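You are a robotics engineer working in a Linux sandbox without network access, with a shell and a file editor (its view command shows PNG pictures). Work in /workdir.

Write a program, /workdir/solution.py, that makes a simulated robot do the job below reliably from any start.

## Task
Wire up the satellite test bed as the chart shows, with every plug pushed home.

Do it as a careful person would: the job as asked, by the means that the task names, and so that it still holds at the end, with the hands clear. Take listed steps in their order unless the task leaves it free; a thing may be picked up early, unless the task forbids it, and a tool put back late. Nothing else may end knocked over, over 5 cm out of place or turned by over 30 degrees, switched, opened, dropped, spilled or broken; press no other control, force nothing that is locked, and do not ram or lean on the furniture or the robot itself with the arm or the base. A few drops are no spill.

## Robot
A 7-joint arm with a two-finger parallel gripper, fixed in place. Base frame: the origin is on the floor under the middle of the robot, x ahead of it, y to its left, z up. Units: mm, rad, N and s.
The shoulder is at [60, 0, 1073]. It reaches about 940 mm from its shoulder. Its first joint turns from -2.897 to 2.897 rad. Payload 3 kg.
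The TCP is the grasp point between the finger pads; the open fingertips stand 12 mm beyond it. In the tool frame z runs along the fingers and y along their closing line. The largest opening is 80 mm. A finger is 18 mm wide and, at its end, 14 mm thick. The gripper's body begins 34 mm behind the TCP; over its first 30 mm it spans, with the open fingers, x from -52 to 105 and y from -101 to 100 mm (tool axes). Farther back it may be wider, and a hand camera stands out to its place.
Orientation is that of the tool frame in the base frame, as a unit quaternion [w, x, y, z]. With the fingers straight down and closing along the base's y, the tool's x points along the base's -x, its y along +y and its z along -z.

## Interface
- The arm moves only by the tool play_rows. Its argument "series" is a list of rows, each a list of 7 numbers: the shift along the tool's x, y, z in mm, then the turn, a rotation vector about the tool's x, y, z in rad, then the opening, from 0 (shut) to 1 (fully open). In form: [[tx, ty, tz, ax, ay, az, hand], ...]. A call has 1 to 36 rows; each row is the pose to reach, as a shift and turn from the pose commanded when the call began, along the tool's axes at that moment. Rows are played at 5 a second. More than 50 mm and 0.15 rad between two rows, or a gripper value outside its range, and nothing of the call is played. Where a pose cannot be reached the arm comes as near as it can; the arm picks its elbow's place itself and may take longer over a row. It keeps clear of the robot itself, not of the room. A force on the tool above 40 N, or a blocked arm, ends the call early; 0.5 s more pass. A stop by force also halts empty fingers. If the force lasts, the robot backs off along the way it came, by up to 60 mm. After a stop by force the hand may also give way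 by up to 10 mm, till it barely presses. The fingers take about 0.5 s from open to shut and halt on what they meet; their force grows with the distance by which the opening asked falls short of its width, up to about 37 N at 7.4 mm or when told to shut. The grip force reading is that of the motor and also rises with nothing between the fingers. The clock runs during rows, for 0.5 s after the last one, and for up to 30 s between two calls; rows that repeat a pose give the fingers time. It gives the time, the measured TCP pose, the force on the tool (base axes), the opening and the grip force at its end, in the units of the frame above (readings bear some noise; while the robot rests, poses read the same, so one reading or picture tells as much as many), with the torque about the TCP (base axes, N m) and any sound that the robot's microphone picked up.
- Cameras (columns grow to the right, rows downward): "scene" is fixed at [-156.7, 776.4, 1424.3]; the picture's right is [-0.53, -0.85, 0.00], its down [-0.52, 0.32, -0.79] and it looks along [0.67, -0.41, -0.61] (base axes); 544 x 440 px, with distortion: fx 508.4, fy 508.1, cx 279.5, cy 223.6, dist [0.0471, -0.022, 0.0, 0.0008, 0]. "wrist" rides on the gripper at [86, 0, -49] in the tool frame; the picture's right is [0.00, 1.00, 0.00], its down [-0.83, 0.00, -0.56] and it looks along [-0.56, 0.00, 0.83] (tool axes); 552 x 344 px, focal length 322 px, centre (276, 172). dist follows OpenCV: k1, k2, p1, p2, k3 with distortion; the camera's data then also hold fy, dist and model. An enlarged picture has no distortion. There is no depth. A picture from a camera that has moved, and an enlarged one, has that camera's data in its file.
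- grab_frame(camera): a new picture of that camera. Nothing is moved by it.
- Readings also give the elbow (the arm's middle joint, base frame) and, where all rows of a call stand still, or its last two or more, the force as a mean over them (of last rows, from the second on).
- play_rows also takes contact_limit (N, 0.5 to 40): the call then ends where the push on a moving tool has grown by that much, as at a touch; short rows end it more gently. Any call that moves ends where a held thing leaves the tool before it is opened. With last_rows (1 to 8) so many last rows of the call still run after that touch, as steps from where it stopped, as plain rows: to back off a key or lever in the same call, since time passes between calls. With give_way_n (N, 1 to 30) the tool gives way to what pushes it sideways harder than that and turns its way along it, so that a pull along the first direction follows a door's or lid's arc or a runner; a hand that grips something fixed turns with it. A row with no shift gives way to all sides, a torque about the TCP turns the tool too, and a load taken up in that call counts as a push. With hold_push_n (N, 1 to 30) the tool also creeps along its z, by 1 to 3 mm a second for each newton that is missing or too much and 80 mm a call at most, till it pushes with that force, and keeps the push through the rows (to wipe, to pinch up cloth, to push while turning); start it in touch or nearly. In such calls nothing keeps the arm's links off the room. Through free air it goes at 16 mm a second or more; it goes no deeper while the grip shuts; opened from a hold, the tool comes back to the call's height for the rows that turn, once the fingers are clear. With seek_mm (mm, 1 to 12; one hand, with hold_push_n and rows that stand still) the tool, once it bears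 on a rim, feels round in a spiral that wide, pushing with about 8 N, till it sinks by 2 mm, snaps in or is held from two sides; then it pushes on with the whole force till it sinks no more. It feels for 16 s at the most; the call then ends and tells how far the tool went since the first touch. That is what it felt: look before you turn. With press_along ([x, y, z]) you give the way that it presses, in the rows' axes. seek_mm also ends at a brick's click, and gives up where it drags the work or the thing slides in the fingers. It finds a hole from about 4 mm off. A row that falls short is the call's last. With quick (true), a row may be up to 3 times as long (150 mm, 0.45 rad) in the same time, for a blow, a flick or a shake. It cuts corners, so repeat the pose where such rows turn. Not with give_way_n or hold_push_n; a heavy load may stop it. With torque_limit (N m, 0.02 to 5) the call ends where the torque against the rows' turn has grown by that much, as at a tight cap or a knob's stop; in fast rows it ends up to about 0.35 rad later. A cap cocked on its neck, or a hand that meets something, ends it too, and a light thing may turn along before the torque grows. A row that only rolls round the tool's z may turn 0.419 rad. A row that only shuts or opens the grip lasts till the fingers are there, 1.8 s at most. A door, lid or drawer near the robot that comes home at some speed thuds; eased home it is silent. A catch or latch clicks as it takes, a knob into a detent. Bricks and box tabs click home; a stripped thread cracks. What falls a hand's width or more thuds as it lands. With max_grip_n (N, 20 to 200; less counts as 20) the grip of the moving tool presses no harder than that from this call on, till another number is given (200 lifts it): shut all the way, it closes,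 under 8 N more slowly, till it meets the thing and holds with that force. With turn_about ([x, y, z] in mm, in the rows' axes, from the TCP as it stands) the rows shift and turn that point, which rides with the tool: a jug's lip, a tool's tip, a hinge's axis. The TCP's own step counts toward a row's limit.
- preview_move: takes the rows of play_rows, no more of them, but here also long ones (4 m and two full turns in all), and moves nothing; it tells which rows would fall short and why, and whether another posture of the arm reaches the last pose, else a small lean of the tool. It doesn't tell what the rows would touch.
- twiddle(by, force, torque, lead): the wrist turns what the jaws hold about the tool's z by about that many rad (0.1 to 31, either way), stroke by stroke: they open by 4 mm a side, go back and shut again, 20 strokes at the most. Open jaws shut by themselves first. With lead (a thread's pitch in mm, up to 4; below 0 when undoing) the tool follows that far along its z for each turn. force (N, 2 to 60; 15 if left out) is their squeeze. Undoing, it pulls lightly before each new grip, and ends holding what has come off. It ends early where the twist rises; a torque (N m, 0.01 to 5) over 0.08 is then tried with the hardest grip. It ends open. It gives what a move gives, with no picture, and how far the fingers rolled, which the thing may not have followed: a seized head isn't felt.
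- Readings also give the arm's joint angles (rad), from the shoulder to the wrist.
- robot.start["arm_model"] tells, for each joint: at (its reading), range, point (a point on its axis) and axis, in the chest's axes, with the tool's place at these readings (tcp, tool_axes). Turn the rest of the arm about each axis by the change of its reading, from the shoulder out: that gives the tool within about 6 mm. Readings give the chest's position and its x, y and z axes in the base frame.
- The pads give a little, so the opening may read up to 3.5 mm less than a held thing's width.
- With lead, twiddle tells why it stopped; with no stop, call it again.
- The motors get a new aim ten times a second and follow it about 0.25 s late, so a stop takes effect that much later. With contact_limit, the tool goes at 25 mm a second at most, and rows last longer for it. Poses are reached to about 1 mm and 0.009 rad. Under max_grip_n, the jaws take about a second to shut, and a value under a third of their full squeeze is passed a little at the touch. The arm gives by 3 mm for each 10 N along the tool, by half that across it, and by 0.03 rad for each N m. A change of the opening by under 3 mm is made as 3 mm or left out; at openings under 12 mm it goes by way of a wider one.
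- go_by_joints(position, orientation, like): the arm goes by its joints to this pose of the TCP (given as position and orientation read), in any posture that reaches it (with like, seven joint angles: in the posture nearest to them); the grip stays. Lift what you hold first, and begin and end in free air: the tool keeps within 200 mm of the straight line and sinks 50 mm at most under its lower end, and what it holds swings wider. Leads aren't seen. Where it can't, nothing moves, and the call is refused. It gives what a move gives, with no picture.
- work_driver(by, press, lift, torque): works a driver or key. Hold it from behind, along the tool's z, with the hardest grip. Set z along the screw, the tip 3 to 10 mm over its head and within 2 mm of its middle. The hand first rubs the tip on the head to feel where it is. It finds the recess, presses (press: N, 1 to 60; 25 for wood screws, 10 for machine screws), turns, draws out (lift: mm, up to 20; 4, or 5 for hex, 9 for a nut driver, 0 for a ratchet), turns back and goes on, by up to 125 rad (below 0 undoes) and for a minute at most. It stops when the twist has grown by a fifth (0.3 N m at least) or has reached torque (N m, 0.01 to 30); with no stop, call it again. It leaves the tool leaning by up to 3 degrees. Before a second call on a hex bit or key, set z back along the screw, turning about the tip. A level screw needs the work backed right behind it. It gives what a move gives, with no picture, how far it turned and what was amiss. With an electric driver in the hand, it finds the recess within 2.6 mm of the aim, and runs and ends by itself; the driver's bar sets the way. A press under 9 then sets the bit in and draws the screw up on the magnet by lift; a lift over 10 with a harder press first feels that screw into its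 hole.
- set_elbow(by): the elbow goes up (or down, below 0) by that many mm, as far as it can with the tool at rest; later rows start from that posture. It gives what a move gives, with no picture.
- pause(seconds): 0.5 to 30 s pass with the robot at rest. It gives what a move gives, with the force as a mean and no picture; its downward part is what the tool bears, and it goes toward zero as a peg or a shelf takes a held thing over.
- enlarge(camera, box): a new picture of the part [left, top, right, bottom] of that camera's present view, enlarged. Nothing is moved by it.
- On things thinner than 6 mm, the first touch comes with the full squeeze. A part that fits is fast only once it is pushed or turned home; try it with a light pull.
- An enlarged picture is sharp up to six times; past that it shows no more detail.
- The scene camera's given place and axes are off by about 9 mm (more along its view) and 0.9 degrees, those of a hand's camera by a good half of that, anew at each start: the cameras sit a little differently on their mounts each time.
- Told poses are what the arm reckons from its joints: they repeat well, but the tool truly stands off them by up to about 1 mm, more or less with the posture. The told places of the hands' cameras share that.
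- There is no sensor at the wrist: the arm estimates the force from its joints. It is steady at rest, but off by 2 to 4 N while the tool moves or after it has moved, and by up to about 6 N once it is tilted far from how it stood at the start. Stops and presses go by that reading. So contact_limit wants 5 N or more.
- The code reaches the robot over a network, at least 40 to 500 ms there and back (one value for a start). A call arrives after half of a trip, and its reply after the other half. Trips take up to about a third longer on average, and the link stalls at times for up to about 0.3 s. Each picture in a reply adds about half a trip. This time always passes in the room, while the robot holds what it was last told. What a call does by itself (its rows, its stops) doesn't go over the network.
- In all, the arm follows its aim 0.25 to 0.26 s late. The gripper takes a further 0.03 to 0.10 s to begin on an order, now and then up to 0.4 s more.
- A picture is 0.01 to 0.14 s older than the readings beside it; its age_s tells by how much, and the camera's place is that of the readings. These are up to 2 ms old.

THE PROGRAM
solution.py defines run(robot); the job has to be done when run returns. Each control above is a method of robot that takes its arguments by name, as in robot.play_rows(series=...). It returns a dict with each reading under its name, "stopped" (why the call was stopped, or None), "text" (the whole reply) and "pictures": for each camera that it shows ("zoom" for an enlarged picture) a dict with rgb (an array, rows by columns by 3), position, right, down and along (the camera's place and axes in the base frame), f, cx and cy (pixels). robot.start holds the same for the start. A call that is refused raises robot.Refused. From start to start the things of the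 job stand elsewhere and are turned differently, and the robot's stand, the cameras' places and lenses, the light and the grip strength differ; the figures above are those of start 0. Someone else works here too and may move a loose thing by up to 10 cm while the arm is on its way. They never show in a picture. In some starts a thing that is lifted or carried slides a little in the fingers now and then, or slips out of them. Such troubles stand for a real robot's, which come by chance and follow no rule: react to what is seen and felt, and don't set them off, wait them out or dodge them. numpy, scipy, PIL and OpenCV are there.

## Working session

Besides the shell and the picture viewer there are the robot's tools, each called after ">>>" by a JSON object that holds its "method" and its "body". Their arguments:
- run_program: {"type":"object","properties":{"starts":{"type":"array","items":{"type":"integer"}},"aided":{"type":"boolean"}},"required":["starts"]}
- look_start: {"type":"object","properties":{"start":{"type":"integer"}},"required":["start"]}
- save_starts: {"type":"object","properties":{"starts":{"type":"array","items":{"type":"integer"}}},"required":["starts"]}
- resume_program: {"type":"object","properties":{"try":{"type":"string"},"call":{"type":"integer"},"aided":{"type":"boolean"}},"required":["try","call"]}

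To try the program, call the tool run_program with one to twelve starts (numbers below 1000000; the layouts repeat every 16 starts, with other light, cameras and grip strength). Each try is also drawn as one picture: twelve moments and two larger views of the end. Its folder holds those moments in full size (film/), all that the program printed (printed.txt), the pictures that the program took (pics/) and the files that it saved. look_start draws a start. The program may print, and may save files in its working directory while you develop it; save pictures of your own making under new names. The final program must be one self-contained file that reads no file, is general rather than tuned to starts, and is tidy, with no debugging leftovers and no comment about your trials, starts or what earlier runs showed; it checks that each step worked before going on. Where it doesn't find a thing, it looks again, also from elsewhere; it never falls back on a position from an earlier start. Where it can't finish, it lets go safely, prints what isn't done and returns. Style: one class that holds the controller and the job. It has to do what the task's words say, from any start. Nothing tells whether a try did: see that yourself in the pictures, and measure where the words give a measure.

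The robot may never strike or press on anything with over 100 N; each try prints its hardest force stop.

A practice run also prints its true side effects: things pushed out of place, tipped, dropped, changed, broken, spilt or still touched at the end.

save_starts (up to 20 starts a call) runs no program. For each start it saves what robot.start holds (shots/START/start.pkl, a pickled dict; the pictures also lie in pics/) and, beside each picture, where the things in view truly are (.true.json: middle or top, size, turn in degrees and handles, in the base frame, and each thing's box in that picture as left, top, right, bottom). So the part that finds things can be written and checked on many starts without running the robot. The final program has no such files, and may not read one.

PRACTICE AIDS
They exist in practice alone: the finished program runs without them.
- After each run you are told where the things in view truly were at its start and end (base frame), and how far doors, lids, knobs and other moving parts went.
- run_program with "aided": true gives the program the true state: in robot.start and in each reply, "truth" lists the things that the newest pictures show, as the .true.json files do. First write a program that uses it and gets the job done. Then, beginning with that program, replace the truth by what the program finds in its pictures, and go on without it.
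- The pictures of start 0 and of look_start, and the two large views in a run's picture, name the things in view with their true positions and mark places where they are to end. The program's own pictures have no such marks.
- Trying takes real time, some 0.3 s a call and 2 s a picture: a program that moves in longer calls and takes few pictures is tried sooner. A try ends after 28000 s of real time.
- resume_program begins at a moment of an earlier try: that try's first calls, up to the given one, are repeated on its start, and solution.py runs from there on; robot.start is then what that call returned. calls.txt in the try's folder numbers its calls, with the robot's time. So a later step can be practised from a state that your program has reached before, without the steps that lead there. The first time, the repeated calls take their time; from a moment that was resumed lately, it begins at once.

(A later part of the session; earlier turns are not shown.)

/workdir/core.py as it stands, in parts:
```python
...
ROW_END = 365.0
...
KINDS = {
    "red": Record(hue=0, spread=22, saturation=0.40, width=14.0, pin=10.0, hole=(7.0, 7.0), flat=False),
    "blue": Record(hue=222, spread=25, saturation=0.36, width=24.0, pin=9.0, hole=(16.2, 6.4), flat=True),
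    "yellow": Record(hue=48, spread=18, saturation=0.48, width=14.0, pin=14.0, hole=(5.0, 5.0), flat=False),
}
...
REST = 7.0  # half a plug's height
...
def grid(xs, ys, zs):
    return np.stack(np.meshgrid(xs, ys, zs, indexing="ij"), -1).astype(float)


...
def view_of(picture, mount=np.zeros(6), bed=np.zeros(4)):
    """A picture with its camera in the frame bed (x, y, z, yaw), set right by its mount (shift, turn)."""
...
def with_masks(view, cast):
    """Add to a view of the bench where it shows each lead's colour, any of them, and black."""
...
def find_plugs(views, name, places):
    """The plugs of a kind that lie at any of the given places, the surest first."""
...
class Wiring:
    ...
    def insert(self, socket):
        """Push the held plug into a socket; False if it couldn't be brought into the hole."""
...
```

```bash
cd /workdir && cat src/c_leads.py src/d_plan.py
```

```text
# ---------------------------------------------------------------- plugs and cables

def new_plug(name, p, R, socket=None):
    return Record(name=name, p=p, R=R, socket=socket)


def seated_plug(socket):
    return new_plug(SOCKET_KINDS[socket], SOCKETS[socket] - COLLAR * X, np.eye(3), socket)


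def heading(plug):
    return np.arctan2(plug.R[1, 0], plug.R[0, 0])


def find_plugs(views, name, places):
    """The plugs of a kind that lie at any of the given places, the surest first."""
    half = KINDS[name].width / 2
    body = grid([-9, -4.5, 0, 4.5, 9], [2.5 - half, 0, half - 2.5], [0]).reshape(-1, 3)
    round_it = np.array([[x, side * y, 0] for side in (-1, 1) for x, y in
                         [(-18, 7), (-8, half + 5), (0, half + 5), (8, half + 5), (17, half), (22, 3)]])
    boot = grid([-17.5, -16, -14.5], [-1.5, 1.5], [2]).reshape(-1, 3)
    cable = grid([-22, -25, -28], [0], [-0.5]).reshape(-1, 3)
    turns = np.array([attitude(yaw) for yaw in np.arange(-np.pi, np.pi, np.pi / 24)])

    def shown(points, pick):
        return np.mean([sample(view, pick(view), points).mean(-1) for view in views], axis=0)

    def own(view):
        return view.masks[name]

    places = places[shown(places[:, None] + grid([-4, 0, 4], [-4, 0, 4], [0]).reshape(-1, 3), own) > 0.45]
    body, round_it, boot, cable = (places[:, None, None] + part @ turns.swapaxes(1, 2)
                                   for part in (body, round_it, boot, cable))
    filled = (shown(body, own) + shown(body, lambda view: view.coloured)) / 2
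    scores = (filled - 0.4 * shown(round_it, own) + 0.4 * shown(boot, lambda view: view.black)
              + 0.15 * shown(cable, own)) * (filled > 0.72)
    plugs = []
    while scores.size and scores.max() > 0.95:
        k, turn = np.unravel_index(scores.argmax(), scores.shape)
        plugs.append(new_plug(name, places[k], turns[turn]))
        plugs[-1].score = scores.max()
        scores[length(places - places[k]) < half + 7] = 0
    return plugs


def body_corners(name):
    """The corners of a plug's coloured body."""
    turn = np.arange(0, 2 * np.pi, np.pi / 10) + np.pi / 20
    ring = np.c_[0 * turn, np.cos(turn), np.sin(turn)]
    if KINDS[name].flat:
        core, profile = np.sign(ring) * [0, 10.5, 5.5], [(-12, 0.2), (-11.3, 1.35), (-10.5, 1.5), (11.3, 1.45), (12, 0.2)]
    else:
        core, profile = 0, [(-12, 5.2), (-9.8, 6.9), (11, 6.9), (12, 6.2)]
    return np.vstack([core + radius * ring + x * X for x, radius in profile])


def outline(view, plug, reach):
    """Points of the plug's body on its outline in a view, the outline's normals, and where it is seen along them."""
    corners = body_corners(plug.name)
    pixels = project(view, plug.p + corners @ plug.R.T)
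    hull = cv2.convexHull(pixels.astype(np.float32), returnPoints=False)[:, 0]
    edges = np.roll(pixels[hull], -1, 0) - pixels[hull]
    run = np.r_[0, np.cumsum(length(edges))]
    part, edge = np.modf(np.interp(np.arange(0.5, 100) * run[-1] / 100, run, np.arange(len(run))))
    edge = edge.astype(int)
    points = corners[hull[edge]] + part[:, None] * (np.roll(corners[hull], -1, 0) - corners[hull])[edge]
    normals = (edges[:, ::-1] * [1, -1] / length(edges)[:, None])[edge]
    steps = np.linspace(-reach, reach, 41) * view.f / length(plug.p - view.p)
    lines = project(view, plug.p + points @ plug.R.T)[:, None] + steps[:, None] * normals[:, None]
    own, coloured = (ndimage.map_coordinates(mask, [lines[..., 1], lines[..., 0]], order=1, cval=1.0)
                     for mask in (view.masks[plug.name], view.coloured))
    clear = (own[:, :3].min(1) > 0.6) & (coloured[:, -3:].max(1) < 0.4) & ((coloured - own).max(1) < 0.4)
    crossing = lines[np.arange(len(lines)), np.argmax(own < 0.5, axis=1)]
    return points[clear], normals[clear], (crossing * normals).sum(1)[clear]


def fit_plug(views, plug):
    """The plug, moved so that its outline fits all views, and the share of the outline that does."""
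    for reach in (5.0, 4.0, 3.0, 2.0, 1.5):
        outlines = [outline(view, plug, reach) for view in views]
        start = np.r_[plug.p, Rotation.from_matrix(plug.R).as_euler("ZYX"), 0.0]

        def misfit(x):
            errors = [(project(view, x[:3] + points @ attitude(*x[3:6]).T) * normals).sum(1) + x[6] - seen
                      for view, (points, normals, seen) in zip(views, outlines)]
            return np.r_[np.concatenate(errors), (x - start) * [0.1, 0.1, 0.1, 1, 1, 1 if KINDS[plug.name].flat else 1e3, 1]]

        fit = least_squares(misfit, start, x_scale=[1, 1, 1, 0.05, 0.05, 0.05, 1], loss="cauchy", f_scale=reach / 2)
        plug = new_plug(plug.name, fit.x[:3], attitude(*fit.x[3:6]), plug.socket)
    return plug, np.sum(abs(fit.fun[:-7]) < 1.5) / (100 * len(views))


def cable_points(views, plug):
    """Points on the cables round a plug, but for the stretch that leaves its own boot."""
    axes = attitude(heading(plug))
    local = grid(np.arange(-64, 65, 2), np.arange(-40, 41, 2), np.arange(-4, 56, 1.5))
    space = plug.p * [1, 1, 0] + local @ axes.T
    found = []
    for name in KINDS:
        ridge = np.ones(space.shape[:3])
        for view in views:
            blurred = cv2.GaussianBlur(view.masks[name], (0, 0), 1.3 * view.f / length(plug.p - view.p))
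            seen = sample(view, blurred, space, outside=0.7)
            ridge *= seen * (seen > 0.5)
        points = space[(ridge > 0.5) & (ridge == ndimage.maximum_filter1d(ridge, 7, axis=2))]
        if name == plug.name:
            x, y, z = ((points - plug.p) @ plug.R).T
            body = (x > -17) & (x < 24) & (abs(y) < KINDS[name].width / 2 + 2.5)
            points = points[~(body | (x < 0) & (abs(y) < 5) & (z < 5))]
        found.append(points)
    return np.vstack(found)


def black_edge(view, plug, start, way, across, span):
    """The first step from the plug's colour to black along a line in the plug's frame; nan if there is none."""
    steps = np.arange(0, span, 0.05)
    band = start + np.outer(steps, way)[:, None] + np.outer(np.linspace(-0.6, 0.6, 13), across)
    band = plug.p + np.nan_to_num(band) @ plug.R.T
    chroma = sample(view, cv2.GaussianBlur(np.ptp(view.rgb, axis=2).astype(np.float32), (0, 0), 1.0), band).mean(1)
    coloured = np.maximum.accumulate(chroma * (sample(view, view.masks[plug.name], band).mean(1) > 0.5))
    black = np.flatnonzero(chroma < 0.3 * coloured)
    if not len(black):
        return np.full(3, np.nan)
    fall = np.maximum(1e-6, -np.gradient(chroma)) ** 2 * (abs(steps - steps[black[0]]) < 0.5)
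    return start + np.average(steps, weights=fall) * way


def boot_place(view, plug):
    """Where the foot of a held plug's black boot is seen, in the plug's supposed frame; None if it isn't."""
    aside = 0.0
    for _ in range(2):
        foot = black_edge(view, plug, np.array([-BODY, aside, 10]), -Z, Y, 11)
        left, right = (black_edge(view, plug, foot - (BOOT_RADIUS - 0.3) * Z + side * 5.8 * Y, -side * Y, Z, 5)[1]
                       for side in (1, -1))
        aside = (left + right) / 2
    if not 0.85 < (left - right) / (2 * BOOT_RADIUS) < 1.2:
        return None
    eye = (view.p - plug.p) @ plug.R
    return eye + ([-BODY, aside, foot[2]] - eye) * 2 * BOOT_RADIUS / (left - right)


def trace(view, plug, others):
    """Follow the cable from a plug; for each other plug, how badly it would do as the far end, and the way there."""
    def root(end):
        rays = end.p - np.outer([BOOT, BOOT + 6], end.R[:, 0]) - view.p
        near, far = view.p + rays * (4 - view.p[2]) / rays[:, 2:]
        return near, np.arctan2(*(far - near)[1::-1])

    support = np.maximum(view.masks[plug.name], 0.6 * np.maximum(view.coloured, view.black))
    support = np.minimum(1, 1.2 * cv2.GaussianBlur(support, (0, 0), 1.0))
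    step, bends = 6.0, np.array([-0.6, -0.4, -0.25, -0.14, -0.06, 0, 0.06, 0.14, 0.25, 0.4, 0.6])
    goals = [root(other) for other in others]
    at, way = (np.array([start]) for start in root(plug))
    cost, paths, best = np.zeros(1), at[:, None], [(60.0, None)] * len(others)
    for run in np.arange(step, CABLE_LENGTH + 60, step):
        way = np.add.outer(way, bends).ravel()
        at = np.repeat(at, len(bends), 0) + step * direction(way)
        seen = sample(view, support, np.array([at, at - step / 2 * direction(way)]), outside=0.6).mean(0)
        cost = np.add.outer(cost, 3 * bends ** 2).ravel() + 1.5 * (1 - seen)
        order = np.argsort(cost)
        cells = np.c_[at[:, :2] / 1.5, wrap(way) / 0.15].round() @ [1e6, 1e2, 1]
        keep = order[np.sort(np.unique(cells[order], return_index=True)[1])[:700]]
        at, way, cost = at[keep], way[keep], cost[keep]
        paths = np.concatenate([paths[keep // len(bends)], at[:, None]], axis=1)
        for k, (goal, leaving) in enumerate(goals):
            arrival = (cost + (length(at - goal) / 6) ** 2 + (wrap(way - leaving - np.pi) / 0.6) ** 2
                       + ((run - CABLE_LENGTH) / 20) ** 2)
            if arrival.min() < best[k][0]:
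                best[k] = arrival.min(), paths[arrival.argmin()]
    return best


# ---------------------------------------------------------------- planning

def pair_up(view, plugs, earlier):
    """Join plugs of one kind into leads by their cables and by how the leads lay before; also the worst misfit."""
    traces = [trace(view, plug, plugs) for plug in plugs]

    def traced(i, j):
        return min(traces[i][j], traces[j][i], key=lambda found: found[0])

    def misfit(i, j):
        moved = min((min(length(plugs[i].p - a.p), 150) + min(length(plugs[j].p - b.p), 150)
                     for lead in earlier for a, b in itertools.permutations(lead.plugs)),
                    default=length(plugs[i].p - plugs[j].p) + 100 * length(plugs[i].R[:, 0] - plugs[j].R[:, 0]))
        return traced(i, j)[0] + moved / 20

    pairs = min(pairings(list(range(len(plugs)))), key=lambda pairs: sum(misfit(*pair) for pair in pairs))
    leads = []
    for i, j in pairs:
        doubt, cable = traced(i, j)
        leads.append(Record(plugs=[plugs[i], plugs[j]], doubt=doubt,
                            cable=likely_cable(plugs[i], plugs[j]) if cable is None else cable))
    return leads


def likely_cable(a, b):
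    """Roughly the curve that the cable takes between two plugs."""
    t = np.linspace(0, 1, 70)[:, None]
    blend = t * t * (3 - 2 * t)
    chord = (1 - blend) * (a.p - BOOT * a.R[:, 0]) + blend * (b.p - BOOT * b.R[:, 0])
    curves = chord - np.arange(0, 900, 20)[:, None, None] * t * (1 - t) * ((1 - t) * a.R[:, 0] + t * b.R[:, 0])
    return curves[abs(length(np.diff(curves, axis=1)).sum(1) - CABLE_LENGTH).argmin()]


def spine(plug):
    return plug.p + np.outer(np.linspace(-BOOT, COLLAR + 4, 8), plug.R[:, 0])


def finger_room(plug, points):
    """How far the nearest of the points is, seen from above, from where the fingers go to take the plug."""
    local = abs((points - plug.p) @ attitude(heading(plug)))[:, :2]
    return length(np.maximum(0, local - [11, KINDS[plug.name].width / 2 + 19])).min(initial=999.0)


def next_step(leads, links, setbacks):
    """The plug to put in next and its socket: the start of the order that buries the fewest plugs under cables."""
    plugs = [plug for lead in leads for plug in lead.plugs]
    now = tuple(plug.socket for plug in plugs)
    partner = dict(links + [link[::-1] for link in links])

    @functools.cache
    def hindrance(k, first, sockets):
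        ends = [plugs[first + i] if socket is None else seated_plug(socket) for i, socket in enumerate(sockets)]
        known = sockets == now[first:first + 2]
        cable = leads[first // 2].cable if known else likely_cable(*ends)
        if k // 2 == first // 2:
            cable = cable[8:-8]
        cost = 2.2 * np.exp(-(finger_room(plugs[k], cable) / (6 if known else 22)) ** 2)
        for end in (end for end in ends if end is not plugs[k]):
            room = max(0, finger_room(plugs[k], spine(end)) - KINDS[end.name].width / 2 - 4)
            cost += (1.5 if end.socket is None else 4) * np.exp(-(room / (4 if known else 15)) ** 2)
        return cost

    @functools.cache
    def effort(k, socket, first):
        plug, mate = plugs[k], plugs[k ^ 1]
        way = length(plug.p - SOCKETS[socket])
        if not first:
            return way / 500
        aside = abs(mate.p[1] - SOCKETS[socket, 1])
        dragged = max(0, length(mate.p - SOCKETS[socket]) - 280) / 60
        crossed = (mate.p - plug.p) @ (plug.R + mate.R)[:, 1] * (socket - partner[socket]) < 0
        return way / 500 + dragged ** 2 + 1.5 * crossed + aside / (300 if mate.p[0] > -85 else 1000)

    beam = {now: (0.0, ())}
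    for _ in range(now.count(None)):
        following = {}
        for state, (spent, steps) in beam.items():
            for k in (k for k, socket in enumerate(state) if socket is None):
                first = state[k ^ 1] is None
                free = [s for s in partner if SOCKET_KINDS[s] == plugs[k].name and not {s, partner[s]} & set(state)]
                cost = spent + sum(hindrance(k, i, state[i:i + 2]) for i in range(0, len(state), 2))
                cost += 0 if steps else 0.7 * setbacks(plugs[k])
                for socket in free if first else [partner[state[k ^ 1]]]:
                    after = state[:k] + (socket,) + state[k + 1:]
                    option = (cost + effort(k, socket, first), steps + ((k, socket),))
                    following[after] = min(option, following.get(after, option))
        beam = dict(sorted(following.items(), key=lambda item: item[1])[:1500])
    k, socket = min(beam.values())[1][0]
    return plugs[k], socket


@functools.cache
def hand_points(opening):
    """Points on the underside of the fingers, the hand and its camera, in the tool's frame."""
    fingers = [[x, side * (opening / 2 + y), z] for side in (-1, 1) for x in (-9, 0, 9)
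               for y, z in [(0, 12), (7, 12), (14, 12), (18, 0), (22, -12), (26, -24)]]
    rest = [grid([-17, 17], np.linspace(-101, 101, 13), [-34]), grid([-52], [-12, 12], [-47]),
            grid([91], [-12, 0, 12], [-34])]
    return np.vstack([fingers] + [part.reshape(-1, 3) for part in rest])


def collides(points, plugs):
    """Whether any point is in the bench, in or behind the boxes, or in or under one of the plugs."""
    x, y, z = points.T
    if ((z < 0.5) | (abs(y) < ROW_END + 4) & ((x > -2.5) & (z < BOX_HEIGHT + 3) | (x > 60))).any():
        return True
    for plug in plugs:
        along, aside, up = ((points - plug.p) @ plug.R).T
        kind, tail = KINDS[plug.name], BOOT + (3 if plug.socket is None else 15)
        half = np.where((along < -BODY - 2) | (along > COLLAR + 2), kind.hole[0] / 2, kind.width / 2)
        if ((along > -tail) & (along < COLLAR + kind.pin + 3) & (abs(aside) < half + 3) & (up < REST + 2)).any():
            return True
    return False


@functools.cache
def grip_styles(name):
    """Ways to take a plug, the plainest first.

    The fingers come down entry mm off their place on the plug's axis and slide there, which pushes a cable off the
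    plug; with a raised floor they stay above cables on the bench.  A makeshift grip only serves to move the plug.
    """
    kind, styles = KINDS[name], []
    approaches = [(0, entry) for entry in (0, 12, -12, 22, -22, 34, -34, 46)]
    approaches += [(skew, 0) for skew in (0.3, -0.3, 0.6, -0.6, np.pi)]
    for tilt, along, floor, roll, play, (skew, entry) in itertools.product(
            (0, 0.1, 0.2, 0.28, 0.35), (0, 3, -3, 6, -8, 11), (1.2, 4.6), (0, 0.12, -0.12), (4, 2.5), approaches):
        makeshift = bool(skew or abs(along) > 6 or (roll if kind.flat else floor > 2 and (tilt > 0.1 or roll)))
        cost = (tilt + 0.06 * abs(along) + 0.6 * (floor > 2) + 4 * abs(roll) + min(abs(skew), 0.5) + 0.3 * (play < 4)
                + 0.6 * (entry > 0) + 0.9 * (entry < 0) + 0.015 * abs(entry) + 3 * makeshift)
        styles.append(Record(cost=cost, turn=attitude(skew, 0, roll) @ facing(0, tilt), tilt=tilt, along=along,
                             floor=floor, entry=entry, makeshift=makeshift,
                             opening=kind.width * abs(np.cos(skew)) + 2 * BODY * abs(np.sin(skew)) + 2 * play))
    return sorted(styles, key=lambda style: style.cost)


def likeness(p, entry, tried):
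    return sum(np.exp(-(length(entry - grip.entry) + length(p - grip.p)) / 15) for grip in tried)


def choose_grip(plug, socket, cables, others, reaches, tried):
    """The best way to take a plug among these cables and other plugs, unlike those tried on it; None if none."""
    def in_the_way(tcp, points, below=0):
        x, y, z = ((points - tcp) @ R).T
        return points[(abs(x) < 10.5) & (abs(y) < style.opening / 2 + 14.5) & (z < 12 + below)]

    best, limit = None, 12.0
    for style in grip_styles(plug.name):
        if style.cost >= limit:
            break
        R = (attitude(heading(plug)) if style.makeshift else plug.R) @ style.turn
        hand = hand_points(style.opening) @ R.T
        pinch = plug.p + style.along * plug.R[:, 0]
        depth = max(3.0, (pinch[2] + hand[:, 2].min() - style.floor) / R[2, 2])
        p = pinch - depth * R[:, 2]
        entry = p + style.entry * direction(heading(plug)) + bool(style.entry) * (4.6 - style.floor) * Z
        met = in_the_way(p, cables, below=3 * (style.floor < 2))
        blocked = len(met)
        if style.entry:
            too_low, too_taut = met[:, 2] < 4.6, (met[:, 0] > -70) & (met[:, 2] > 20)
            blocked = len(in_the_way(entry, cables)) + np.sum(too_low | too_taut) / 3
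        makeshift = style.makeshift or not reaches(SOCKETS[socket] - COLLAR * X + 6 * Z, facing(0, style.tilt))
        cost = (style.cost + len(met) / 100 + min(0.8 * blocked, 6.5) + blocked / 30 + 3 * (makeshift - style.makeshift)
                + max(0, depth - 10.5) + 2 * likeness(p, entry, tried))
        if cost < limit and reaches(p, R) and reaches(entry, R) and not collides(
                np.vstack([tcp + hand for tcp in np.linspace(p, entry, 4)]), others):
            best, limit = Record(cost=cost, p=p, R=R, entry=entry, opening=style.opening, makeshift=makeshift,
                                 pull=None, style=style), cost
    return best


def choose_tow(plug, cable, clutter, others, reaches, tried):
    """The best way to pinch a plug's own cable and draw the plug into the open; None if there is none."""
    if length(cable[0] - plug.p) > length(cable[-1] - plug.p):
        cable = cable[::-1]
    clutter, tows = np.vstack([clutter, cable[32:]]), []
    for k, tilt, turn in itertools.product(range(3, 22), (0, 0.15, 0.3), (0, np.pi)):
        yaw = np.arctan2(*(cable[k - 2] - cable[k + 2])[1::-1])
        R = facing(yaw + turn, tilt)
        hand = hand_points(18) @ R.T
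        p = np.r_[(cable[k] - R @ [6 * np.sign(tilt), 0, 12])[:2], 0.9 - hand[:, 2].min()]
        if not reaches(p, R):
            continue
        crowded = max(0, 8 - finger_room(new_plug(plug.name, cable[k], attitude(yaw)), clutter)) / 4
        for pull in np.outer([50, 70, 90, 110], direction(np.arctan2(*(cable[k] - plug.p)[1::-1]))):
            drawn = new_plug(plug.name, plug.p + pull, attitude(yaw))
            if drawn.p[0] > -215 and not collides(np.vstack([q + hand for q in np.linspace(p, p + pull, 12)]), others):
                cost = (3.5 + 0.05 * k + tilt + crowded + length(pull) / 200 + 2 * likeness(p, p, tried)
                        + max(0, 12 - finger_room(drawn, clutter)) / 12)
                tows.append(Record(cost=cost, p=p, R=R, entry=p, opening=18, pull=pull))
    return min(tows, key=lambda tow: tow.cost, default=None)


# ---------------------------------------------------------------- the robot
```

```bash
cd /workdir && cat src/f_ctrl.py; cat dev_tail.py mk.py ed.py lg.py
```

```text
class Wiring:
    """The controller and the job."""

    def __init__(self, robot):
        self.robot = robot
        self.shoulder = np.add(robot.start["chest position"], robot.start["arm_model"]["point"][1])
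        self.reply = robot.start
        self.opening = min(80.0, robot.start["finger_gap"])
        self.bed = np.zeros(4)
        self.mount = np.zeros(6)
        self.cast = np.ones(3)
        self.links = []
        self.leads = []
        self.seated = set()
        self.failed = []
        self.held = None
        self.aside = []
        camera = robot.start["pictures"]["wrist"]
        self.camera = {**camera, "position": (camera["position"] - self.p) @ self.R,
                       **{axis: camera[axis] @ self.R for axis in ("right", "down", "along")}}

    # ------------------------------------------------------------ moving

    @property
    def p(self):
        return (self.reply["position"] - self.bed[:3]) @ attitude(self.bed[3])

    @property
    def R(self):
        return attitude(-self.bed[3]) @ Rotation.from_quat(np.roll(self.reply["orientation"], -1)).as_matrix()

    @property
    def snapped(self):
        return "snap" in str(self.reply.get("heard"))

    def from_shoulder(self, p):
        return p - (self.shoulder - self.bed[:3]) @ attitude(self.bed[3])

    def reaches(self, p, R):
        """Whether the arm gets to this pose with its elbow still bent and its last joint off its stops."""
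        wrist = self.from_shoulder(p - 207 * R[:, 2])
        x, y, z = wrist @ R
        twist = wrap(np.arctan2(-R[1, 0], -R[0, 0]) - np.arctan2(wrist[1], wrist[0]))
        return 200 < np.hypot(z, np.hypot(x, y) - 88) < 704 and -1.8 < twist < 2.3

    def play(self, poses, guard=None):
        rows = [[*pose.tolist(), float(self.opening / 80)] for pose in poses]
        self.reply = self.robot.play_rows(series=rows, **({"contact_limit": guard} if guard else {}))
        return not self.reply["stopped"]

    def move(self, p=None, R=None, opening=None, step=45.0, guard=None, rest=0):
        """Go straight to a pose, by step mm a row, and rest there for some rows; False if a force cut that short."""
        p = self.p if p is None else p
        R = self.R if R is None else R
        self.opening = self.opening if opening is None else opening
        for _ in range(6):
            whole = np.r_[(p - self.p) @ self.R, Rotation.from_matrix(self.R.T @ R).as_rotvec()]
            count = int(np.ceil(max(1, length(whole[:3]) / step, length(whole[3:]) / 0.13)))
            parts = np.minimum(1, np.arange(1, count + rest + 1) / count)[:36]
            free = self.play(np.outer(parts, whole), guard)
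            if not free or parts[-1] == 1:
                return free
        return False

    def settle(self, target, R, point=np.zeros(3), within=(0.8, 0.8, 0.4)):
        """Nudge the tool until a point of it stands on the target."""
        for _ in range(6):
            error = target - self.p - self.R @ point
            if (abs(error) < within).all():
                return
            self.move(target - R @ point - 0.3 * error, R, step=5, rest=1)

    # ------------------------------------------------------------ looking

    @property
    def lens(self):
        """The hand's camera in the tool's frame."""
        return view_of(self.camera, self.mount)

    @property
    def midline(self):
        """Where the camera sees the plane between the fingers, along the tool's y."""
        return np.median(self.aside) if self.aside else 0.0

    def aim(self, target, yaw, tilt, offset):
        """Bring the camera to target + offset (in the axes of yaw), or as near as the arm reaches."""
        R = facing(yaw, tilt)
        p = target + attitude(yaw) @ offset - R @ self.lens.p
        outward = self.from_shoulder(p) * [1, 1, 0]
        p = next((q for q in np.linspace(p, p - outward * (1 - 450 / length(outward)), 60) if self.reaches(q, R)), p)
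        if not self.move(p, R, rest=2):
            raise RuntimeError("the arm was stopped on its way to a viewpoint")

    def picture(self, box):
        return self.robot.enlarge(camera="wrist", box=[float(edge) for edge in box])["pictures"]["zoom"]

    def studied(self, picture):
        return with_masks(view_of(picture, self.mount, self.bed), self.cast)

    def close_view(self, target, zoom):
        """An enlarged view of what is round the target."""
        size = self.lens.size / zoom
        corner = np.clip(project(self.lens, (target - self.p) @ self.R) - size / 2, 0, self.lens.size - size)
        return self.studied(self.picture(np.r_[corner, corner + size].round()))

    def wide_picture(self):
        """The camera's whole view at twice its resolution."""
        half = self.lens.size / 2
        tiles = [[self.picture(np.r_[half * [i, j], half * [i + 1, j + 1]]) for i in range(2)] for j in range(2)]
        return {**tiles[0][0], "rgb": np.vstack([np.hstack([tile["rgb"] for tile in row]) for row in tiles])}

    # ------------------------------------------------------------ finding the bed and the chart

    def rough_beds(self):
        """Guesses at the bed's frame: from the scene camera, then from the hand's camera on a round."""
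        yield rough_bed(view_of(self.robot.start["pictures"]["scene"]))
        for yaw in (0.4, 0.8, 1.2, 0.6, 0.0, -0.4, -0.8):
            self.bed = np.zeros(4)
            self.move(self.shoulder + 400 * direction(yaw) + 200 * Z, facing(yaw), rest=2)
            for camera in ("wrist", "scene"):
                yield rough_bed(view_of(self.robot.grab_frame(camera=camera)["pictures"][camera]))

    def survey(self):
        """Find the bed's frame and the camera's true mount from views of the sockets from all round."""
        stations = [(0, 400, 0, 0.2), (230, 230, 0.5, 0.3), (200, 210, -0.3, 0.1), (50, 200, 0, -0.05),
                    (0, 200, 0, 0.45), (-200, 210, 0.3, 0.2), (-230, 230, -0.5, 0.3)]
        for bed in self.rough_beds():
            if bed is None:
                continue
            self.bed, self.mount, sightings = bed, np.zeros(6), []
            for left, distance, yaw, tilt in stations:
                self.aim(left * Y + 30 * Z, yaw, tilt, -distance * facing(0, tilt) @ self.lens.R[:, 2])
                picture = self.robot.grab_frame(camera="wrist")["pictures"]["wrist"]
                numbers, pixels = find_sockets(view_of(picture, self.mount, self.bed))
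                if len(numbers) >= (3 if sightings else 7):
                    sightings.append((picture, numbers, pixels))
                    self.mount, self.bed, error = adjust_bed(sightings, self.mount, self.bed)
                if not sightings or error > 1:
                    break
            if len(sightings) >= 5 and error < 0.5:
                self.cast = colour_cast(np.vstack([picture["rgb"][:120] for picture, _, _ in sightings]))
                return
        raise RuntimeError("the test bed wasn't found")



# ================= development logging (not part of the final program)
import pickle, time, traceback
np.set_printoptions(precision=1, suppress=True, linewidth=200, legacy='1.25')
_S = Record(f=None, n=0, w=None, t0=time.time(), pics=[])
def _log(*a):
    if _S.f is None: _S.f = open('dbg.txt', 'w')
    print('%5.0f' % (_S.w.reply['time'] if _S.w else 0), *a, file=_S.f, flush=True)
def _pl(p):
    if p is None: return 'None'
    e = np.degrees(Rotation.from_matrix(p.R).as_euler('ZYX'))
    return '%s#%d' % (p.name[0], p.socket) if getattr(p, 'socket', None) is not None else '%s(%.0f,%.0f,%.1f|%.0f,%.1f,%.1f)' % (p.name[0], *p.p, *e)
def _wrap(name, after=None, before=None):
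    f = getattr(Wiring, name)
    def g(self, *a, **k):
        _S.w = self
        if before: before(self, *a, **k)
        r = f(self, *a, **k)
        if after: after(self, r, *a, **k)
        return r
    setattr(Wiring, name, g)
def _dump(tag, w, **k):
    pics = [{**p, 'rgb': cv2.imencode('.png', np.asarray(p['rgb']))[1]} for p in _S.pics]
    pickle.dump(dict(bed=w.bed, mount=w.mount, cast=w.cast, pics=pics, leads=w.leads, seated=w.seated, links=w.links,
                     failed=w.failed, shoulder=w.shoulder, camera=w.camera, aside=w.aside, call=_S.calls, **k), open('%02d_%s.pkl' % (_S.n, tag), 'wb'))
def _clear(w, *a, **k): _S.pics = []
def _studied(w, v, pic): _S.pics.append(pic); _S.view = v
def _over0(w): _S.n += 1; _S.pics = []; _dump('state', w); _log('== cycle', _S.n, 'call', _S.calls, 'real %.0f' % (time.time() - _S.t0))
def _over(w, r):
    _dump('over', w); v = view_of(_S.pics[0], w.mount, w.bed); im = v.rgb[:, :, ::-1].copy()
    for i, l in enumerate(w.leads):
        for u in project(v, l.cable)[::2]: cv2.circle(im, tuple(np.int32(u.round())), 1, [(255,255,255),(0,0,0),(0,255,0)][i % 3], -1)
        for p in l.plugs: cv2.putText(im, str(i), tuple(np.int32(project(v, p.p)) + [10, 0]), 0, 0.5, (0, 255, 0), 2)
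    cv2.imwrite('%02d_over.png' % _S.n, im[20:480, 40:-40])
    _log('views', len(_S.pics), 'doubt', [round(l.doubt) for l in w.leads], 'minscore %.2f' % min([getattr(p, 'score', 9) for l in w.leads for p in l.plugs]))
def _insp(w, r, plug):
    _dump('insp', w, plug=plug, result=r); ims = []
    for pic in _S.pics:
        v = view_of(pic, w.mount, w.bed); im = v.rgb[:, :, ::-1].copy(); ims.append(im)
        if r[0] is not None:
            for u in project(v, r[1]): cv2.circle(im, tuple(np.int32(u.round())), 1, (0, 255, 0), -1)
            cv2.polylines(im, [cv2.convexHull(np.int32(project(v, r[0].p + body_corners(plug.name) @ r[0].R.T).round()))], True, (255, 255, 255))
    cv2.imwrite('%02d_insp.png' % _S.n, np.hstack(ims)); _log(' inspect', _pl(r[0]), r[1] is not None and len(r[1]))
def _move(w, r, p=None, R=None, *a, **k):
    o = w.reply
    if not r and not _S.pushing or o.get('heard') and not _S.pushing:
        _log('  ! move', 'to', p, 'at', w.p, k, str(o['stopped'])[:110], 'heard', o.get('heard'), 'F', o['ft_force'], 'gap', o['finger_gap'])
def _boot(w, r):
    _S.k = getattr(_S, 'k', 0) + 1; cv2.imwrite('%02d_hand%03d.png' % (_S.n, _S.k), _S.view.rgb[:, :, ::-1])
    _log('  boot', r if r is None else r.round(2).tolist(), 'gap', w.reply['finger_gap'], w.reply['gripper_force'])
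def _tip(w):
    if not w.held: return w.p
    h = w.in_hand(); t = h.p + (COLLAR + KINDS[h.name].pin) * h.R[:, 0]; return t - SOCKETS[abs(SOCKETS[:, 1] - t[1]).argmin()] - KINDS[h.name].pin * X
def _push0(w, u): _S.pushing = True; _S.u = u; _log('  P', _tip(w))
def _push(w, r, *a): _S.pushing = False
def _play(w, r, *a):
    if _S.pushing: _log('   ', 'SNAP' * w.snapped + 'STOP' * (not r) + str(_tip(w)) + 'F%.0f,%.0f,%.0f' % tuple((w.reply['ft_force'] - _S.u) @ attitude(w.bed[3])))
_wrap('play', _play)
def _out(w, r, s):
    _log('  out', s, '%.2f' % r)
    if not r < 1: cv2.imwrite('%02d_out%d.png' % (_S.n, s), _S.view.rgb[:, :, ::-1])
_S.pushing = False; _S.calls = 0
_wrap('studied', _studied); _wrap('look_over', _over, _over0); _wrap('inspect', _insp, _clear); _wrap('move', _move)
_wrap('held_boot', _boot); _wrap('drive_home', _push, _push0); _wrap('stands_out', _out)
_wrap('survey', lambda w, r: _log('bed', w.bed, w.mount * [1, 1, 1, 1e3, 1e3, 1e3], w.cast * 100))
_wrap('read_links', lambda w, r: _log('links', w.links))
_wrap('connect', None, lambda w, p, s: _log(' connect', _pl(p), '->', s))
for _n in ('still_there', 'close_on', 'carry', 'holds_well', 'insert'):
    _wrap(_n, lambda w, r, *a, _n=_n, **k: r or _log('  ! FAILED', _n, 'gap', w.reply['finger_gap']))
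for _n in ('put_down', 'press_home'):
    _wrap(_n, lambda w, r, *a, _n=_n, **k: _log('  !', _n, w.p))
_cg = choose_grip
def choose_grip(*a):
    t = time.time(); g = _cg(*a)
    _log(' grip', g and ('cost %.1f' % g.cost, 'MAKESHIFT' * g.makeshift, ' '.join('%s=%.3g' % (k, v) for k, v in vars(g.style).items() if k not in ('turn', 'cost', 'makeshift') and v)), '%.1fs' % (time.time() - t))
    return g
_wrap('tow', None, lambda w, p, g: _log('  ! TOW cost %.1f' % g.cost, g.p, g.pull))
class _Count:
    def __init__(s, r): s.r = r
    def __getattr__(s, k):
        if k not in ('start', 'Refused'): _S.calls += 1
        return getattr(s.r, k)
def run(robot):
    try:
        if _RESUME:
            D = pickle.loads(_RESUME); w = Wiring.__new__(Wiring); w.robot = _Count(robot); w.reply = robot.pause(seconds=0.5); w.opening = 30; w.held = None
            for k in ('bed', 'mount', 'cast', 'leads', 'seated', 'links', 'failed', 'shoulder', 'camera', 'aside'): setattr(w, k, D[k])
            _S.calls = D['call'] + 1; w.failed = []; w.survey = w.read_links = lambda: None
        else: w = Wiring(_Count(robot))
        w.work()
        _log('END cycles', _S.n, 'real %.0f' % (time.time() - _S.t0), [[p.socket for p in l.plugs] for l in w.leads])
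    except Exception:
        _log(traceback.format_exc()); print(traceback.format_exc()[-600:])
    _dump('last', _S.w)
import sys,glob,pickle
core=''.join(open(f).read() for f in sorted(glob.glob('/workdir/src/*.py')))
open('/workdir/core.py','w').write(core)
if sys.argv[1:]==['final']: out=core
else:
    R=open(sys.argv[1],'rb').read() if sys.argv[1:] else None
    if R: print('resume at call',pickle.loads(R)['call'])
    out=core+open('/workdir/dev_tail.py').read()+'_RESUME=%r\n'%R
open('/workdir/solution.py','w').write(out)
import glob
def rep(a,b,n=1):
    hits=[f for f in glob.glob('/workdir/src/*.py') if a in open(f).read()]
    assert len(hits)==1,(a,hits)
    s=open(hits[0]).read(); assert s.count(a)==n,(a,s.count(a)); open(hits[0],'w').write(s.replace(a,b))
def between(a,b,new):
    hits=[f for f in glob.glob('/workdir/src/*.py') if a in open(f).read()]
    assert len(hits)==1,(a,hits)
    s=open(hits[0]).read(); i=s.index(a); j=s.index(b,i) if b else len(s); open(hits[0],'w').write(s[:i]+new+s[j:])
import sys,re
for f in sys.argv[1:]:
    out=[];cur=''
    for l in open(f+'/dbg.txt'):
        l=re.sub(r'\s+',' ',l[6:]).strip().replace('[ ','[').replace(' ]',']')
        if l.startswith('=='): out.append(cur); cur=l.split()[2]+':'; continue
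        if l.startswith('links') : continue
        if l.startswith('views'):
            n=[float(x) for x in re.findall(r'[\d.]+',l)]
            if n[0]==1 and max(n[1:-1])<12 and n[-1]>1.15: continue
        l=re.sub(r'connect .* -> ','>',l); l=l.replace('inspect ','').replace(',0.0,0.0)',')').replace("floor=1.2 ",'').replace("'",'').replace('grip (cost ','g').replace(', , ',' ')
        l=re.sub(r'opening=(22|32) ?','',l); l=re.sub(r'\) [\d.]+s$','',l); l=re.sub(r'boot (.*) gap ([\d.]+) [\d.]+',lambda m:'B'+re.sub(r'(\.\d)\d',r'\1',m[1]).replace(',','')+('' if abs(float(m[2])-12.8)<.4 or abs(float(m[2])-23.3)<.4 else ' gap'+m[2]),l)
        l=re.sub(r'push 7 - \[\S+ (.*?)\] \[(\S+).*',r'(\1)\2',l); l=re.sub(r'push 31 (\S+) \[.*?\] ',r'\1',l); l=re.sub(r'out \d+ ','o',l)
        l=l.replace('the force on the tool changed by as much as was asked; the commanded pose now lies on the r','guard')
        cur+=' '+l
    print(f);print('\n'.join(out+[cur]))
```

```bash
cd /workdir && cat src/g_job.py
```

```text
    def read_links(self):
        """Read the chart from one place after another until two readings agree."""
        readings = []
        for tilt, back, left in itertools.product((0.72, 0.6), (270, 340), (40, -40, 160, -160)):
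            self.aim(left * Y, 0, tilt, [-back, 0, 245])
            self.links = read_chart(self.wide_picture()["rgb"], self.cast)
            if self.links and self.links in readings:
                return
            readings.append(self.links)
        raise RuntimeError("the chart couldn't be read")

    # ------------------------------------------------------------ finding the leads

    def look_over(self):
        """Find all plugs, seated or lying, and which two belong to each lead."""
        stations = [(0, 620), (220, 520), (-220, 520), (0, 350), (300, 330), (-300, 330)]
        places = grid(np.arange(-340, 100, 2), np.arange(-620, 620, 2), [REST]).reshape(-1, 3)
        places = places[(places[:, 0] < -6) | (abs(places[:, 1]) > ROW_END)]
        lying, overview = [], None
        for left, height in stations:
            self.aim(left * Y, 0, -0.3, [-280, 0, height])
            view = self.studied(self.wide_picture())
            overview = overview or view
            seated = [plug for plug in map(seated_plug, sorted(self.seated))
                      if sample(overview, overview.masks[plug.name], spine(plug)[:5]).mean() > 0.25]
            clear = np.ones(len(places), bool)
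            for plug in seated:
                behind = view.p + (plug.p - view.p) * (view.p[2] - REST) / (view.p[2] - plug.p[2])
                clear &= length(places - behind) > 14
            for name in KINDS:
                for plug in find_plugs([view], name, places[clear]):
                    known = [other for other in seated + lying if other.name == name]
                    if len(known) < SOCKET_KINDS.count(name) and all(length(plug.p - k.p) > 13 for k in known):
                        lying.append(plug)
            if len(seated + lying) == len(SOCKETS):
                self.seated = {plug.socket for plug in seated}
                self.leads = [lead for name in KINDS for lead in pair_up(
                    overview, [plug for plug in seated + lying if plug.name == name],
                    [lead for lead in self.leads if lead.plugs[0].name == name])]
                return
        raise RuntimeError("not all plugs were found")

    def inspect(self, plug):
        """The exact pose of a plug and the cables round it, from three sides; None if it isn't there any more."""
        yaw, views = np.clip(heading(plug), -0.8, 0.8), []
        for tilt, offset in ((-0.08, [-75, 85, 165]), (-0.08, [-75, -85, 165]), (0.15, [-155, 0, 145])):
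            self.aim(plug.p, yaw, tilt, offset)
            views.append(self.close_view(plug.p + 8 * Z, 1.4))
        near = plug.p + grid(np.arange(-14, 15, 2), np.arange(-14, 15, 2), [0, 4, 8]).reshape(-1, 3)
        fits = [fit_plug(views, found) for found in find_plugs(views, plug.name, near)]
        fits = [found for found, share in fits if share > 0.4]
        if not fits:
            return None, None
        found = min(fits, key=lambda found: length(found.p - plug.p))
        if abs(found.p[2] - REST) < 0.9 and found.R[2, 2] > np.cos(0.03):
            found.R = attitude(heading(found))
        return found, cable_points(views, found)

    def still_there(self, plug, grip):
        """Whether what is to be gripped, the plug or its cable, still lies where it was found."""
        view = self.close_view(grip.p, 1.4)
        if grip.pull is not None:
            across = np.r_[grip.p[:2], 3] + np.outer(np.linspace(-6, 6, 13), grip.R[:, 1])
            return sample(view, view.masks[plug.name], across).max() > 0.5
        body = plug.p + 0.8 * body_corners(plug.name) @ plug.R.T
        return sample(view, view.coloured, body).mean() > 0.8 and sample(view, view.masks[plug.name], body).mean() > 0.4

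    def lead_of(self, plug):
        return next(lead for lead in self.leads if any(end is plug for end in lead.plugs))

    def others(self, plug):
        return [other for lead in self.leads for other in lead.plugs if other is not plug]

    def clutter(self, plug):
        """Points on all other plugs and on the cables of all other leads."""
        cables = [lead.cable for lead in self.leads if lead is not self.lead_of(plug)]
        return np.vstack(cables + [spine(other) for other in self.others(plug)])

    def tried_on(self, plug):
        return [attempt for attempt in self.failed if length(attempt.plug.p - plug.p) < 15]

    # ------------------------------------------------------------ handling a plug

    def in_hand(self):
        return new_plug(self.held.name, self.p + self.R @ self.held.p, self.R @ self.held.R)

    def held_boot(self):
        plug = self.in_hand()
        return boot_place(self.close_view(plug.p, 4.3), plug)

    def gap_fits(self):
        return abs(self.reply["finger_gap"] + 1.0 - KINDS[self.held.name].width) < 0.9

    def withdraw(self, height):
        """Lift the empty hand slowly, and work it free if a cable has caught on a finger."""
        for shift in (X, -X - Y, 2 * Y, X - Y, X, X):
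            if self.move(self.p + self.R[:, 2] * (height - self.p[2]) / self.R[2, 2], step=5, guard=10):
                return
            self.move(self.p - 4 * Z + 6 * self.R @ shift, opening=min(80, self.opening + 4), step=3, guard=10)
        raise RuntimeError("the hand is caught in the leads")

    def let_go(self, width, height=180):
        self.move(opening=min(80, max(self.reply["finger_gap"], width) + 8), rest=2)
        self.held = None
        self.withdraw(height)

    def close_on(self, plug, grip):
        """Go down to a grip and shut the fingers; False, with the hand lifted, if they got nothing."""
        entry, goal = np.array([grip.entry, grip.p]) - self.midline * grip.R[:, 1]
        self.move(entry - 65 * grip.R[:, 2] + 30 * Z, grip.R, grip.opening)
        self.move(entry - 65 * grip.R[:, 2], grip.R, step=20, rest=2)
        way = [entry + Z, goal + (entry[2] - goal[2]) * Z, goal] if length(entry - goal) else [goal + Z]
        if not (self.still_there(plug, grip) and all(self.move(p, grip.R, step=5, guard=8) for p in way)):
            self.withdraw(120)
            return False
        self.settle(goal, grip.R)
        self.move(opening=0, rest=3)
        if self.reply["finger_gap"] < (5 if grip.pull is None else 0.5):
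            self.let_go(grip.opening - 8)
            return False
        return True

    def tow(self, plug, grip):
        """Draw a plug along the bench by its cable."""
        if self.close_on(plug, grip):
            self.move(self.p + 4 * Z + 0.1 * grip.pull, step=5, guard=8)
            self.move(self.p + 0.9 * grip.pull, step=5, guard=8)
            self.let_go(10)

    def take(self, plug, grip, cables):
        """Grip a lying plug and draw its pin out from under any cable; False if the fingers didn't get it."""
        if not self.close_on(plug, grip):
            return False
        centre, axis = (plug.p - self.p) @ self.R, plug.R[:, 0] @ self.R
        self.held = Record(name=plug.name, p=np.array([centre[0], self.midline, centre[2]]),
                           R=facing(0, np.arctan2(axis[2], -axis[0])).T, height=self.p[2] + REST - max(REST, plug.p[2]))
        self.held.sound = self.gap_fits() and not grip.makeshift
        self.held.boot = self.held_boot() if self.held.sound else None
        if self.held.boot is not None:
            self.aside.append(self.held.p[1] + self.held.boot[1])
            self.held.p[1] = self.midline
        along, aside, up = ((cables - plug.p) @ plug.R).T
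        tip = COLLAR + KINDS[plug.name].pin
        pushed_forward = (grip.p - grip.entry) @ plug.R[:, 0] > 5
        if ((abs(aside) < 8) & (up > 0) & (along < tip + 3) & (along > (-BOOT if pushed_forward else 5))).any():
            self.move(self.p + 3 * Z - (tip - 4) * direction(heading(plug)), step=5, guard=8)
        return True

    def carry(self, p, R):
        """Take the held plug to above this pose of the tool, clear of the seated plugs; False if the lead snags."""
        start, end = (np.r_[min(q[0], -70), q[1], 70] for q in (self.p, p))
        return (self.move(np.r_[self.p[:2], 45], step=5, guard=10) and self.move(start, step=5, guard=10)
                and self.move(end, R, step=20, guard=10))

    def holds_well(self):
        """Whether the plug sits in the fingers as when it was taken; a slide along its own axis is allowed for."""
        if not self.gap_fits():
            return False
        boot = self.held_boot()
        if self.held.boot is None:
            self.held.boot = boot
            return boot is None or abs(boot[2] - BOOT_RADIUS) < 2
        if boot is None:
            return False
        forward, _, up = boot - self.held.boot
        if abs(up) > 1.2 or not -7 < self.held.p @ self.held.R[:, 0] + forward < 8:
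            return False
        if abs(forward) > 0.8:
            self.held.p += forward * self.held.R[:, 0]
            self.held.boot = boot - forward * X
        return True

    def put_down(self, plug):
        """Lay the held plug on a free part of the bench, pointing at the boxes as far as the wrist allows."""
        held, others, clutter = self.in_hand(), self.others(plug), self.clutter(plug)
        mate = next(end for end in self.lead_of(plug).plugs if end is not plug)
        hand = hand_points(KINDS[plug.name].width + 8) @ self.R.T
        height = max(self.held.height + 0.5, 1.5 - hand[:, 2].min())
        options = []
        for x, aside, yaw in itertools.product(range(-190, -70, 12), range(-144, 145, 12), (0, 0.4, -0.4, 1.2, -1.2, 2, -2)):
            laid = new_plug(plug.name, np.array([x, held.p[1] + aside, REST]), attitude(yaw))
            cost = (max(0, 20 - finger_room(laid, clutter)) / 4 + length(laid.p - held.p) / 100 + 2 * abs(yaw)
                    + max(0, length(laid.p - mate.p) - 280) / 10 + max(0, abs(laid.p[1]) - 400) / 10)
            turn = attitude(yaw - heading(held))
            options.append((cost, np.r_[(laid.p + turn @ (self.p - held.p))[:2], height], turn))
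        p, turn = next(((p, turn) for _, p, turn in sorted(options, key=lambda option: option[0])
                        if self.reaches(p, turn @ self.R) and not collides(p + hand @ turn.T, others)),
                       (np.r_[self.p[:2], height], np.eye(3)))
        if self.reply["finger_gap"] > 2:
            self.carry(p, turn @ self.R)
            self.move(np.r_[self.p[:2], height], step=5, guard=7)
        plug.p = self.in_hand().p
        self.let_go(KINDS[plug.name].width)

    def drive_home(self, unloaded):
        """Push toward the boxes in stages until a plug snaps home or is stuck, then ease off; True on a snap.

        The arm sags as it pushes, so each stage rises a little; it also yields to sideways forces.
        """
        def load():
            return (self.reply["ft_force"] - unloaded) @ attitude(self.bed[3])

        start, stalls, snapped = self.p, 0, self.snapped
        while not snapped and stalls < 3 and self.p[0] - start[0] < 16:
            before, (back, aside, up) = self.p, load()
            more = np.clip((PUSH + back) / ARM_STIFFNESS, -2, 8)
            shift = np.array([more, 0.15 * aside, 0.15 * up + 0.22 * more])
            if stalls:
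                turns = np.arange(1, 13) * np.pi / 3
                wiggle = shift + 1.5 * np.c_[0 * turns, np.cos(turns), np.sin(turns)]
                self.play(np.c_[np.vstack([wiggle, [shift] * 3]) @ self.R, np.zeros((15, 3))])
            else:
                self.move(self.p + shift, step=1.5, rest=2)
            stalls += self.p[0] - before[0] < 0.5
            snapped = self.snapped
        self.move(self.p + min(0, load()[0] + 2) / ARM_STIFFNESS * np.array([0.9, 0, 0.25]), step=3)
        return snapped or self.snapped

    def insert(self, socket):
        """Push the held plug into a socket; False if it couldn't be brought into the hole."""
        pin, R = KINDS[self.held.name].pin, self.held.R.T

        def short():
            return -COLLAR - self.in_hand().p[0]

        for left, up in ((0, 0), (0, 1.3), (0, -1.3), (1.5, 0), (-1.5, 0)):
            if not self.holds_well():
                break
            tip = self.held.p + (COLLAR + pin) * self.held.R[:, 0]
            before = SOCKETS[socket] + [-4, left, up]
            if self.p[2] > 50 and not self.move(before - R @ tip - 8 * X, R, step=5, guard=10):
                break
            self.move(before - R @ tip, R, step=4, guard=8)
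            self.settle(before, R, tip, (1.5, 0.45, 0.45))
            unloaded = np.array(self.reply["ft_force"])
            self.move(self.p + (short() - 5) * X, step=1.2, guard=7)
            if short() < 12 and (self.drive_home(unloaded) or self.holds_well() and short() < pin - 3):
                return True
            self.move(self.p - (pin + 5 - short()) * X, step=2)
        self.move(self.p - 15 * X, step=5)
        return False

    def stands_out(self, socket):
        """By how much the plug in a socket is short of home, from two views of its boot; nan if there is none."""
        plug, rays = seated_plug(socket), []
        for tilt, offset in ((0.3, [-150, 0, 115]), (-0.1, [-50, 0, 165])):
            self.aim(plug.p, 0, tilt, offset)
            view = self.close_view(plug.p, 3)
            foot = black_edge(view, plug, BOOT_RADIUS * Z - 4 * X, -X, Y, 26)
            ahead, _, down = plug.p + foot - view.p
            rays.append((-BODY - foot[0], ahead / down))
        (far, shallow), (near, steep) = rays
        return (near * shallow - far * steep) / (shallow - steep)

    def press_home(self, socket, out):
        """Push a plug on by its rear face, with the fingers astride its boot."""
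        rear = SOCKETS[socket] - (COLLAR + BODY + out + 3) * X - 3 * Z
        R = next((facing(0, tilt) for tilt in (0, 0.1, 0.2) if self.reaches(rear + 15 * X, facing(0, tilt))), facing(0, 0.3))
        p = rear - R @ [-9, self.midline, 12]
        self.move(p + 55 * Z, R, opening=20, step=25)
        if self.move(p, R, step=5, guard=8):
            self.settle(p, R)
            self.move(opening=9, rest=3)
            unloaded = np.array(self.reply["ft_force"])
            self.move(self.p + 4 * X, step=1.5)
            self.drive_home(unloaded)
            self.move(self.p - 3 * X, opening=20, rest=2)
        self.withdraw(110)

    def secure(self, socket):
        """See that the plug in a socket is home, and press it on if it isn't."""
        out = self.stands_out(socket)
        for allowed in (0.7, 1.1, 1.1):
            if out > allowed:
                self.press_home(socket, out)
                out = self.stands_out(socket)
        return out <= 1.1

    def connect(self, plug, socket):
        """One attempt at bringing a lying plug into its socket, or at least into the open."""
        exact, cables = self.inspect(plug)
        grip = None
        if exact:
            setting = self.others(plug), self.reaches, [past.grip for past in self.tried_on(plug) if past.grip]
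            grips = (choose_grip(exact, socket, cables, *setting),
                     choose_tow(exact, self.lead_of(plug).cable, self.clutter(plug), *setting))
            grip = min(filter(None, grips), key=lambda option: option.cost, default=None)
        if grip and grip.pull is not None:
            self.tow(exact, grip)
        elif grip and self.take(exact, grip, cables):
            R = self.held.R.T
            if self.held.sound and self.carry(SOCKETS[socket] - R @ self.held.p, R) and self.insert(socket):
                self.let_go(KINDS[plug.name].width, 110)
                self.seated.add(socket)
                plug.p = seated_plug(socket).p
                self.secure(socket)
                return
            self.put_down(plug)
        self.failed.append(Record(plug=exact or plug, grip=grip))

    # ------------------------------------------------------------ the job

    def wire(self):
        self.survey()
        self.read_links()
        for _ in range(50):
            self.look_over()
            if len(self.seated) < len(SOCKETS):
                self.connect(*next_step(self.leads, self.links, lambda plug: len(self.tried_on(plug))))
            elif all([self.secure(socket) for socket in range(len(SOCKETS))]):
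                return
        raise RuntimeError("too many attempts failed")

    def work(self):
        try:
            self.wire()
            print("The test bed is wired as the chart shows, with every plug home.")
        except (RuntimeError, self.robot.Refused) as trouble:
            empty = [socket + 1 for socket in range(len(SOCKETS)) if socket not in self.seated]
            print(f"Not finished: {trouble}. Sockets without a plug, counted from the left: {empty}.")
        self.move(self.p + 60 * Z - 60 * X)


def run(robot):
    Wiring(robot).work()
```

```bash
cd /workdir && ls runs/011_start31 | head -30; ls runs/011_start21 | head -80 | tr '\n' ' '; cat > ld.py <<'E'
import pickle, cv2, numpy as np, sys
sys.path.insert(0,'/workdir')
from core import *
np.set_printoptions(precision=1, suppress=True, linewidth=200, legacy='1.25')
def load(f):
    D=pickle.load(open(f,'rb'))
    for p in D['pics']: p['rgb']=cv2.imdecode(p['rgb'],1)
    D['views']=[with_masks(view_of(p,D['mount'],D['bed']),D['cast']) for p in D['pics']]
    return Record(**D)
def pl(p):
    if p is None: return 'None'
    e = np.degrees(Rotation.from_matrix(p.R).as_euler('ZYX'))
    return '%s#%d' % (p.name[0], p.socket) if getattr(p, 'socket', None) is not None else '%s(%.0f,%.0f,%.1f|%.0f,%.1f,%.1f)' % (p.name[0], *p.p, *e)
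E
python - <<'E'
from ld import *
D=load('runs/011_start31/01_last.pkl')
places = grid(np.arange(-340, 100, 2), np.arange(-620, 620, 2), [REST]).reshape(-1, 3)
places = places[(places[:, 0] < -6) | (abs(places[:, 1]) > ROW_END)]
print(D.cast*100)
for v in D.views:
    for n in KINDS:
        print(n,[(pl(p),round(p.score,2)) for p in find_plugs([v],n,places)])
    print()
cv2.imwrite('v/a.png',D.views[0].rgb[:,:,::-1])
E
```

```text
01_last.pkl
01_state.pkl
calls.txt
dbg.txt
film
film.png
pics
printed.txt
solution.py
01_hand001.png 01_hand002.png 01_insp.pkl 01_insp.png 01_over.pkl 01_over.png 01_state.pkl 02_hand003.png 02_hand004.png 02_insp.pkl 02_insp.png 02_over.pkl 02_over.png 02_state.pkl 03_hand005.png 03_hand006.png 03_insp.pkl 03_insp.png 03_over.pkl 03_over.png 03_state.pkl 04_hand007.png 04_hand008.png 04_insp.pkl 04_insp.png 04_over.pkl 04_over.png 04_state.pkl 05_hand009.png 05_hand010.png 05_insp.pkl 05_insp.png 05_over.pkl 05_over.png 05_state.pkl 06_hand011.png 06_hand012.png 06_insp.pkl 06_insp.png 06_over.pkl 06_over.png 06_state.pkl 07_hand013.png 07_hand014.png 07_insp.pkl 07_insp.png 07_over.pkl 07_over.png 07_state.pkl 08_hand015.png 08_hand016.png 08_insp.pkl 08_insp.png 08_over.pkl 08_over.png 08_state.pkl 09_hand017.png 09_hand018.png 09_insp.pkl 09_insp.png 09_over.pkl 09_over.png 09_state.pkl 10_hand019.png 10_hand020.png 10_insp.pkl 10_insp.png 10_over.pkl 10_over.png 10_state.pkl 11_hand021.png 11_hand022.png 11_insp.pkl 11_insp.png 11_over.pkl 11_over.png 11_state.pkl 12_insp.pkl 12_insp.png 12_over.pkl [ 98.4 102.5  99. ]
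red []
blue [('b(-22,170,7.0|67,0.0,0.0)', 1.0)]
yellow []

red []
blue [('b(-22,170,7.0|60,0.0,0.0)', 1.06)]
yellow []

red []
blue [('b(-22,168,7.0|-143,0.0,0.0)', 1.07)]
yellow []

red []
blue [('b(-24,168,7.0|-143,0.0,0.0)', 1.07)]
yellow []

red []
blue [('b(-26,166,7.0|-15,0.0,0.0)', 1.32)]
yellow []

red []
blue [('b(-30,158,7.0|-45,0.0,0.0)', 1.32)]
yellow []
```

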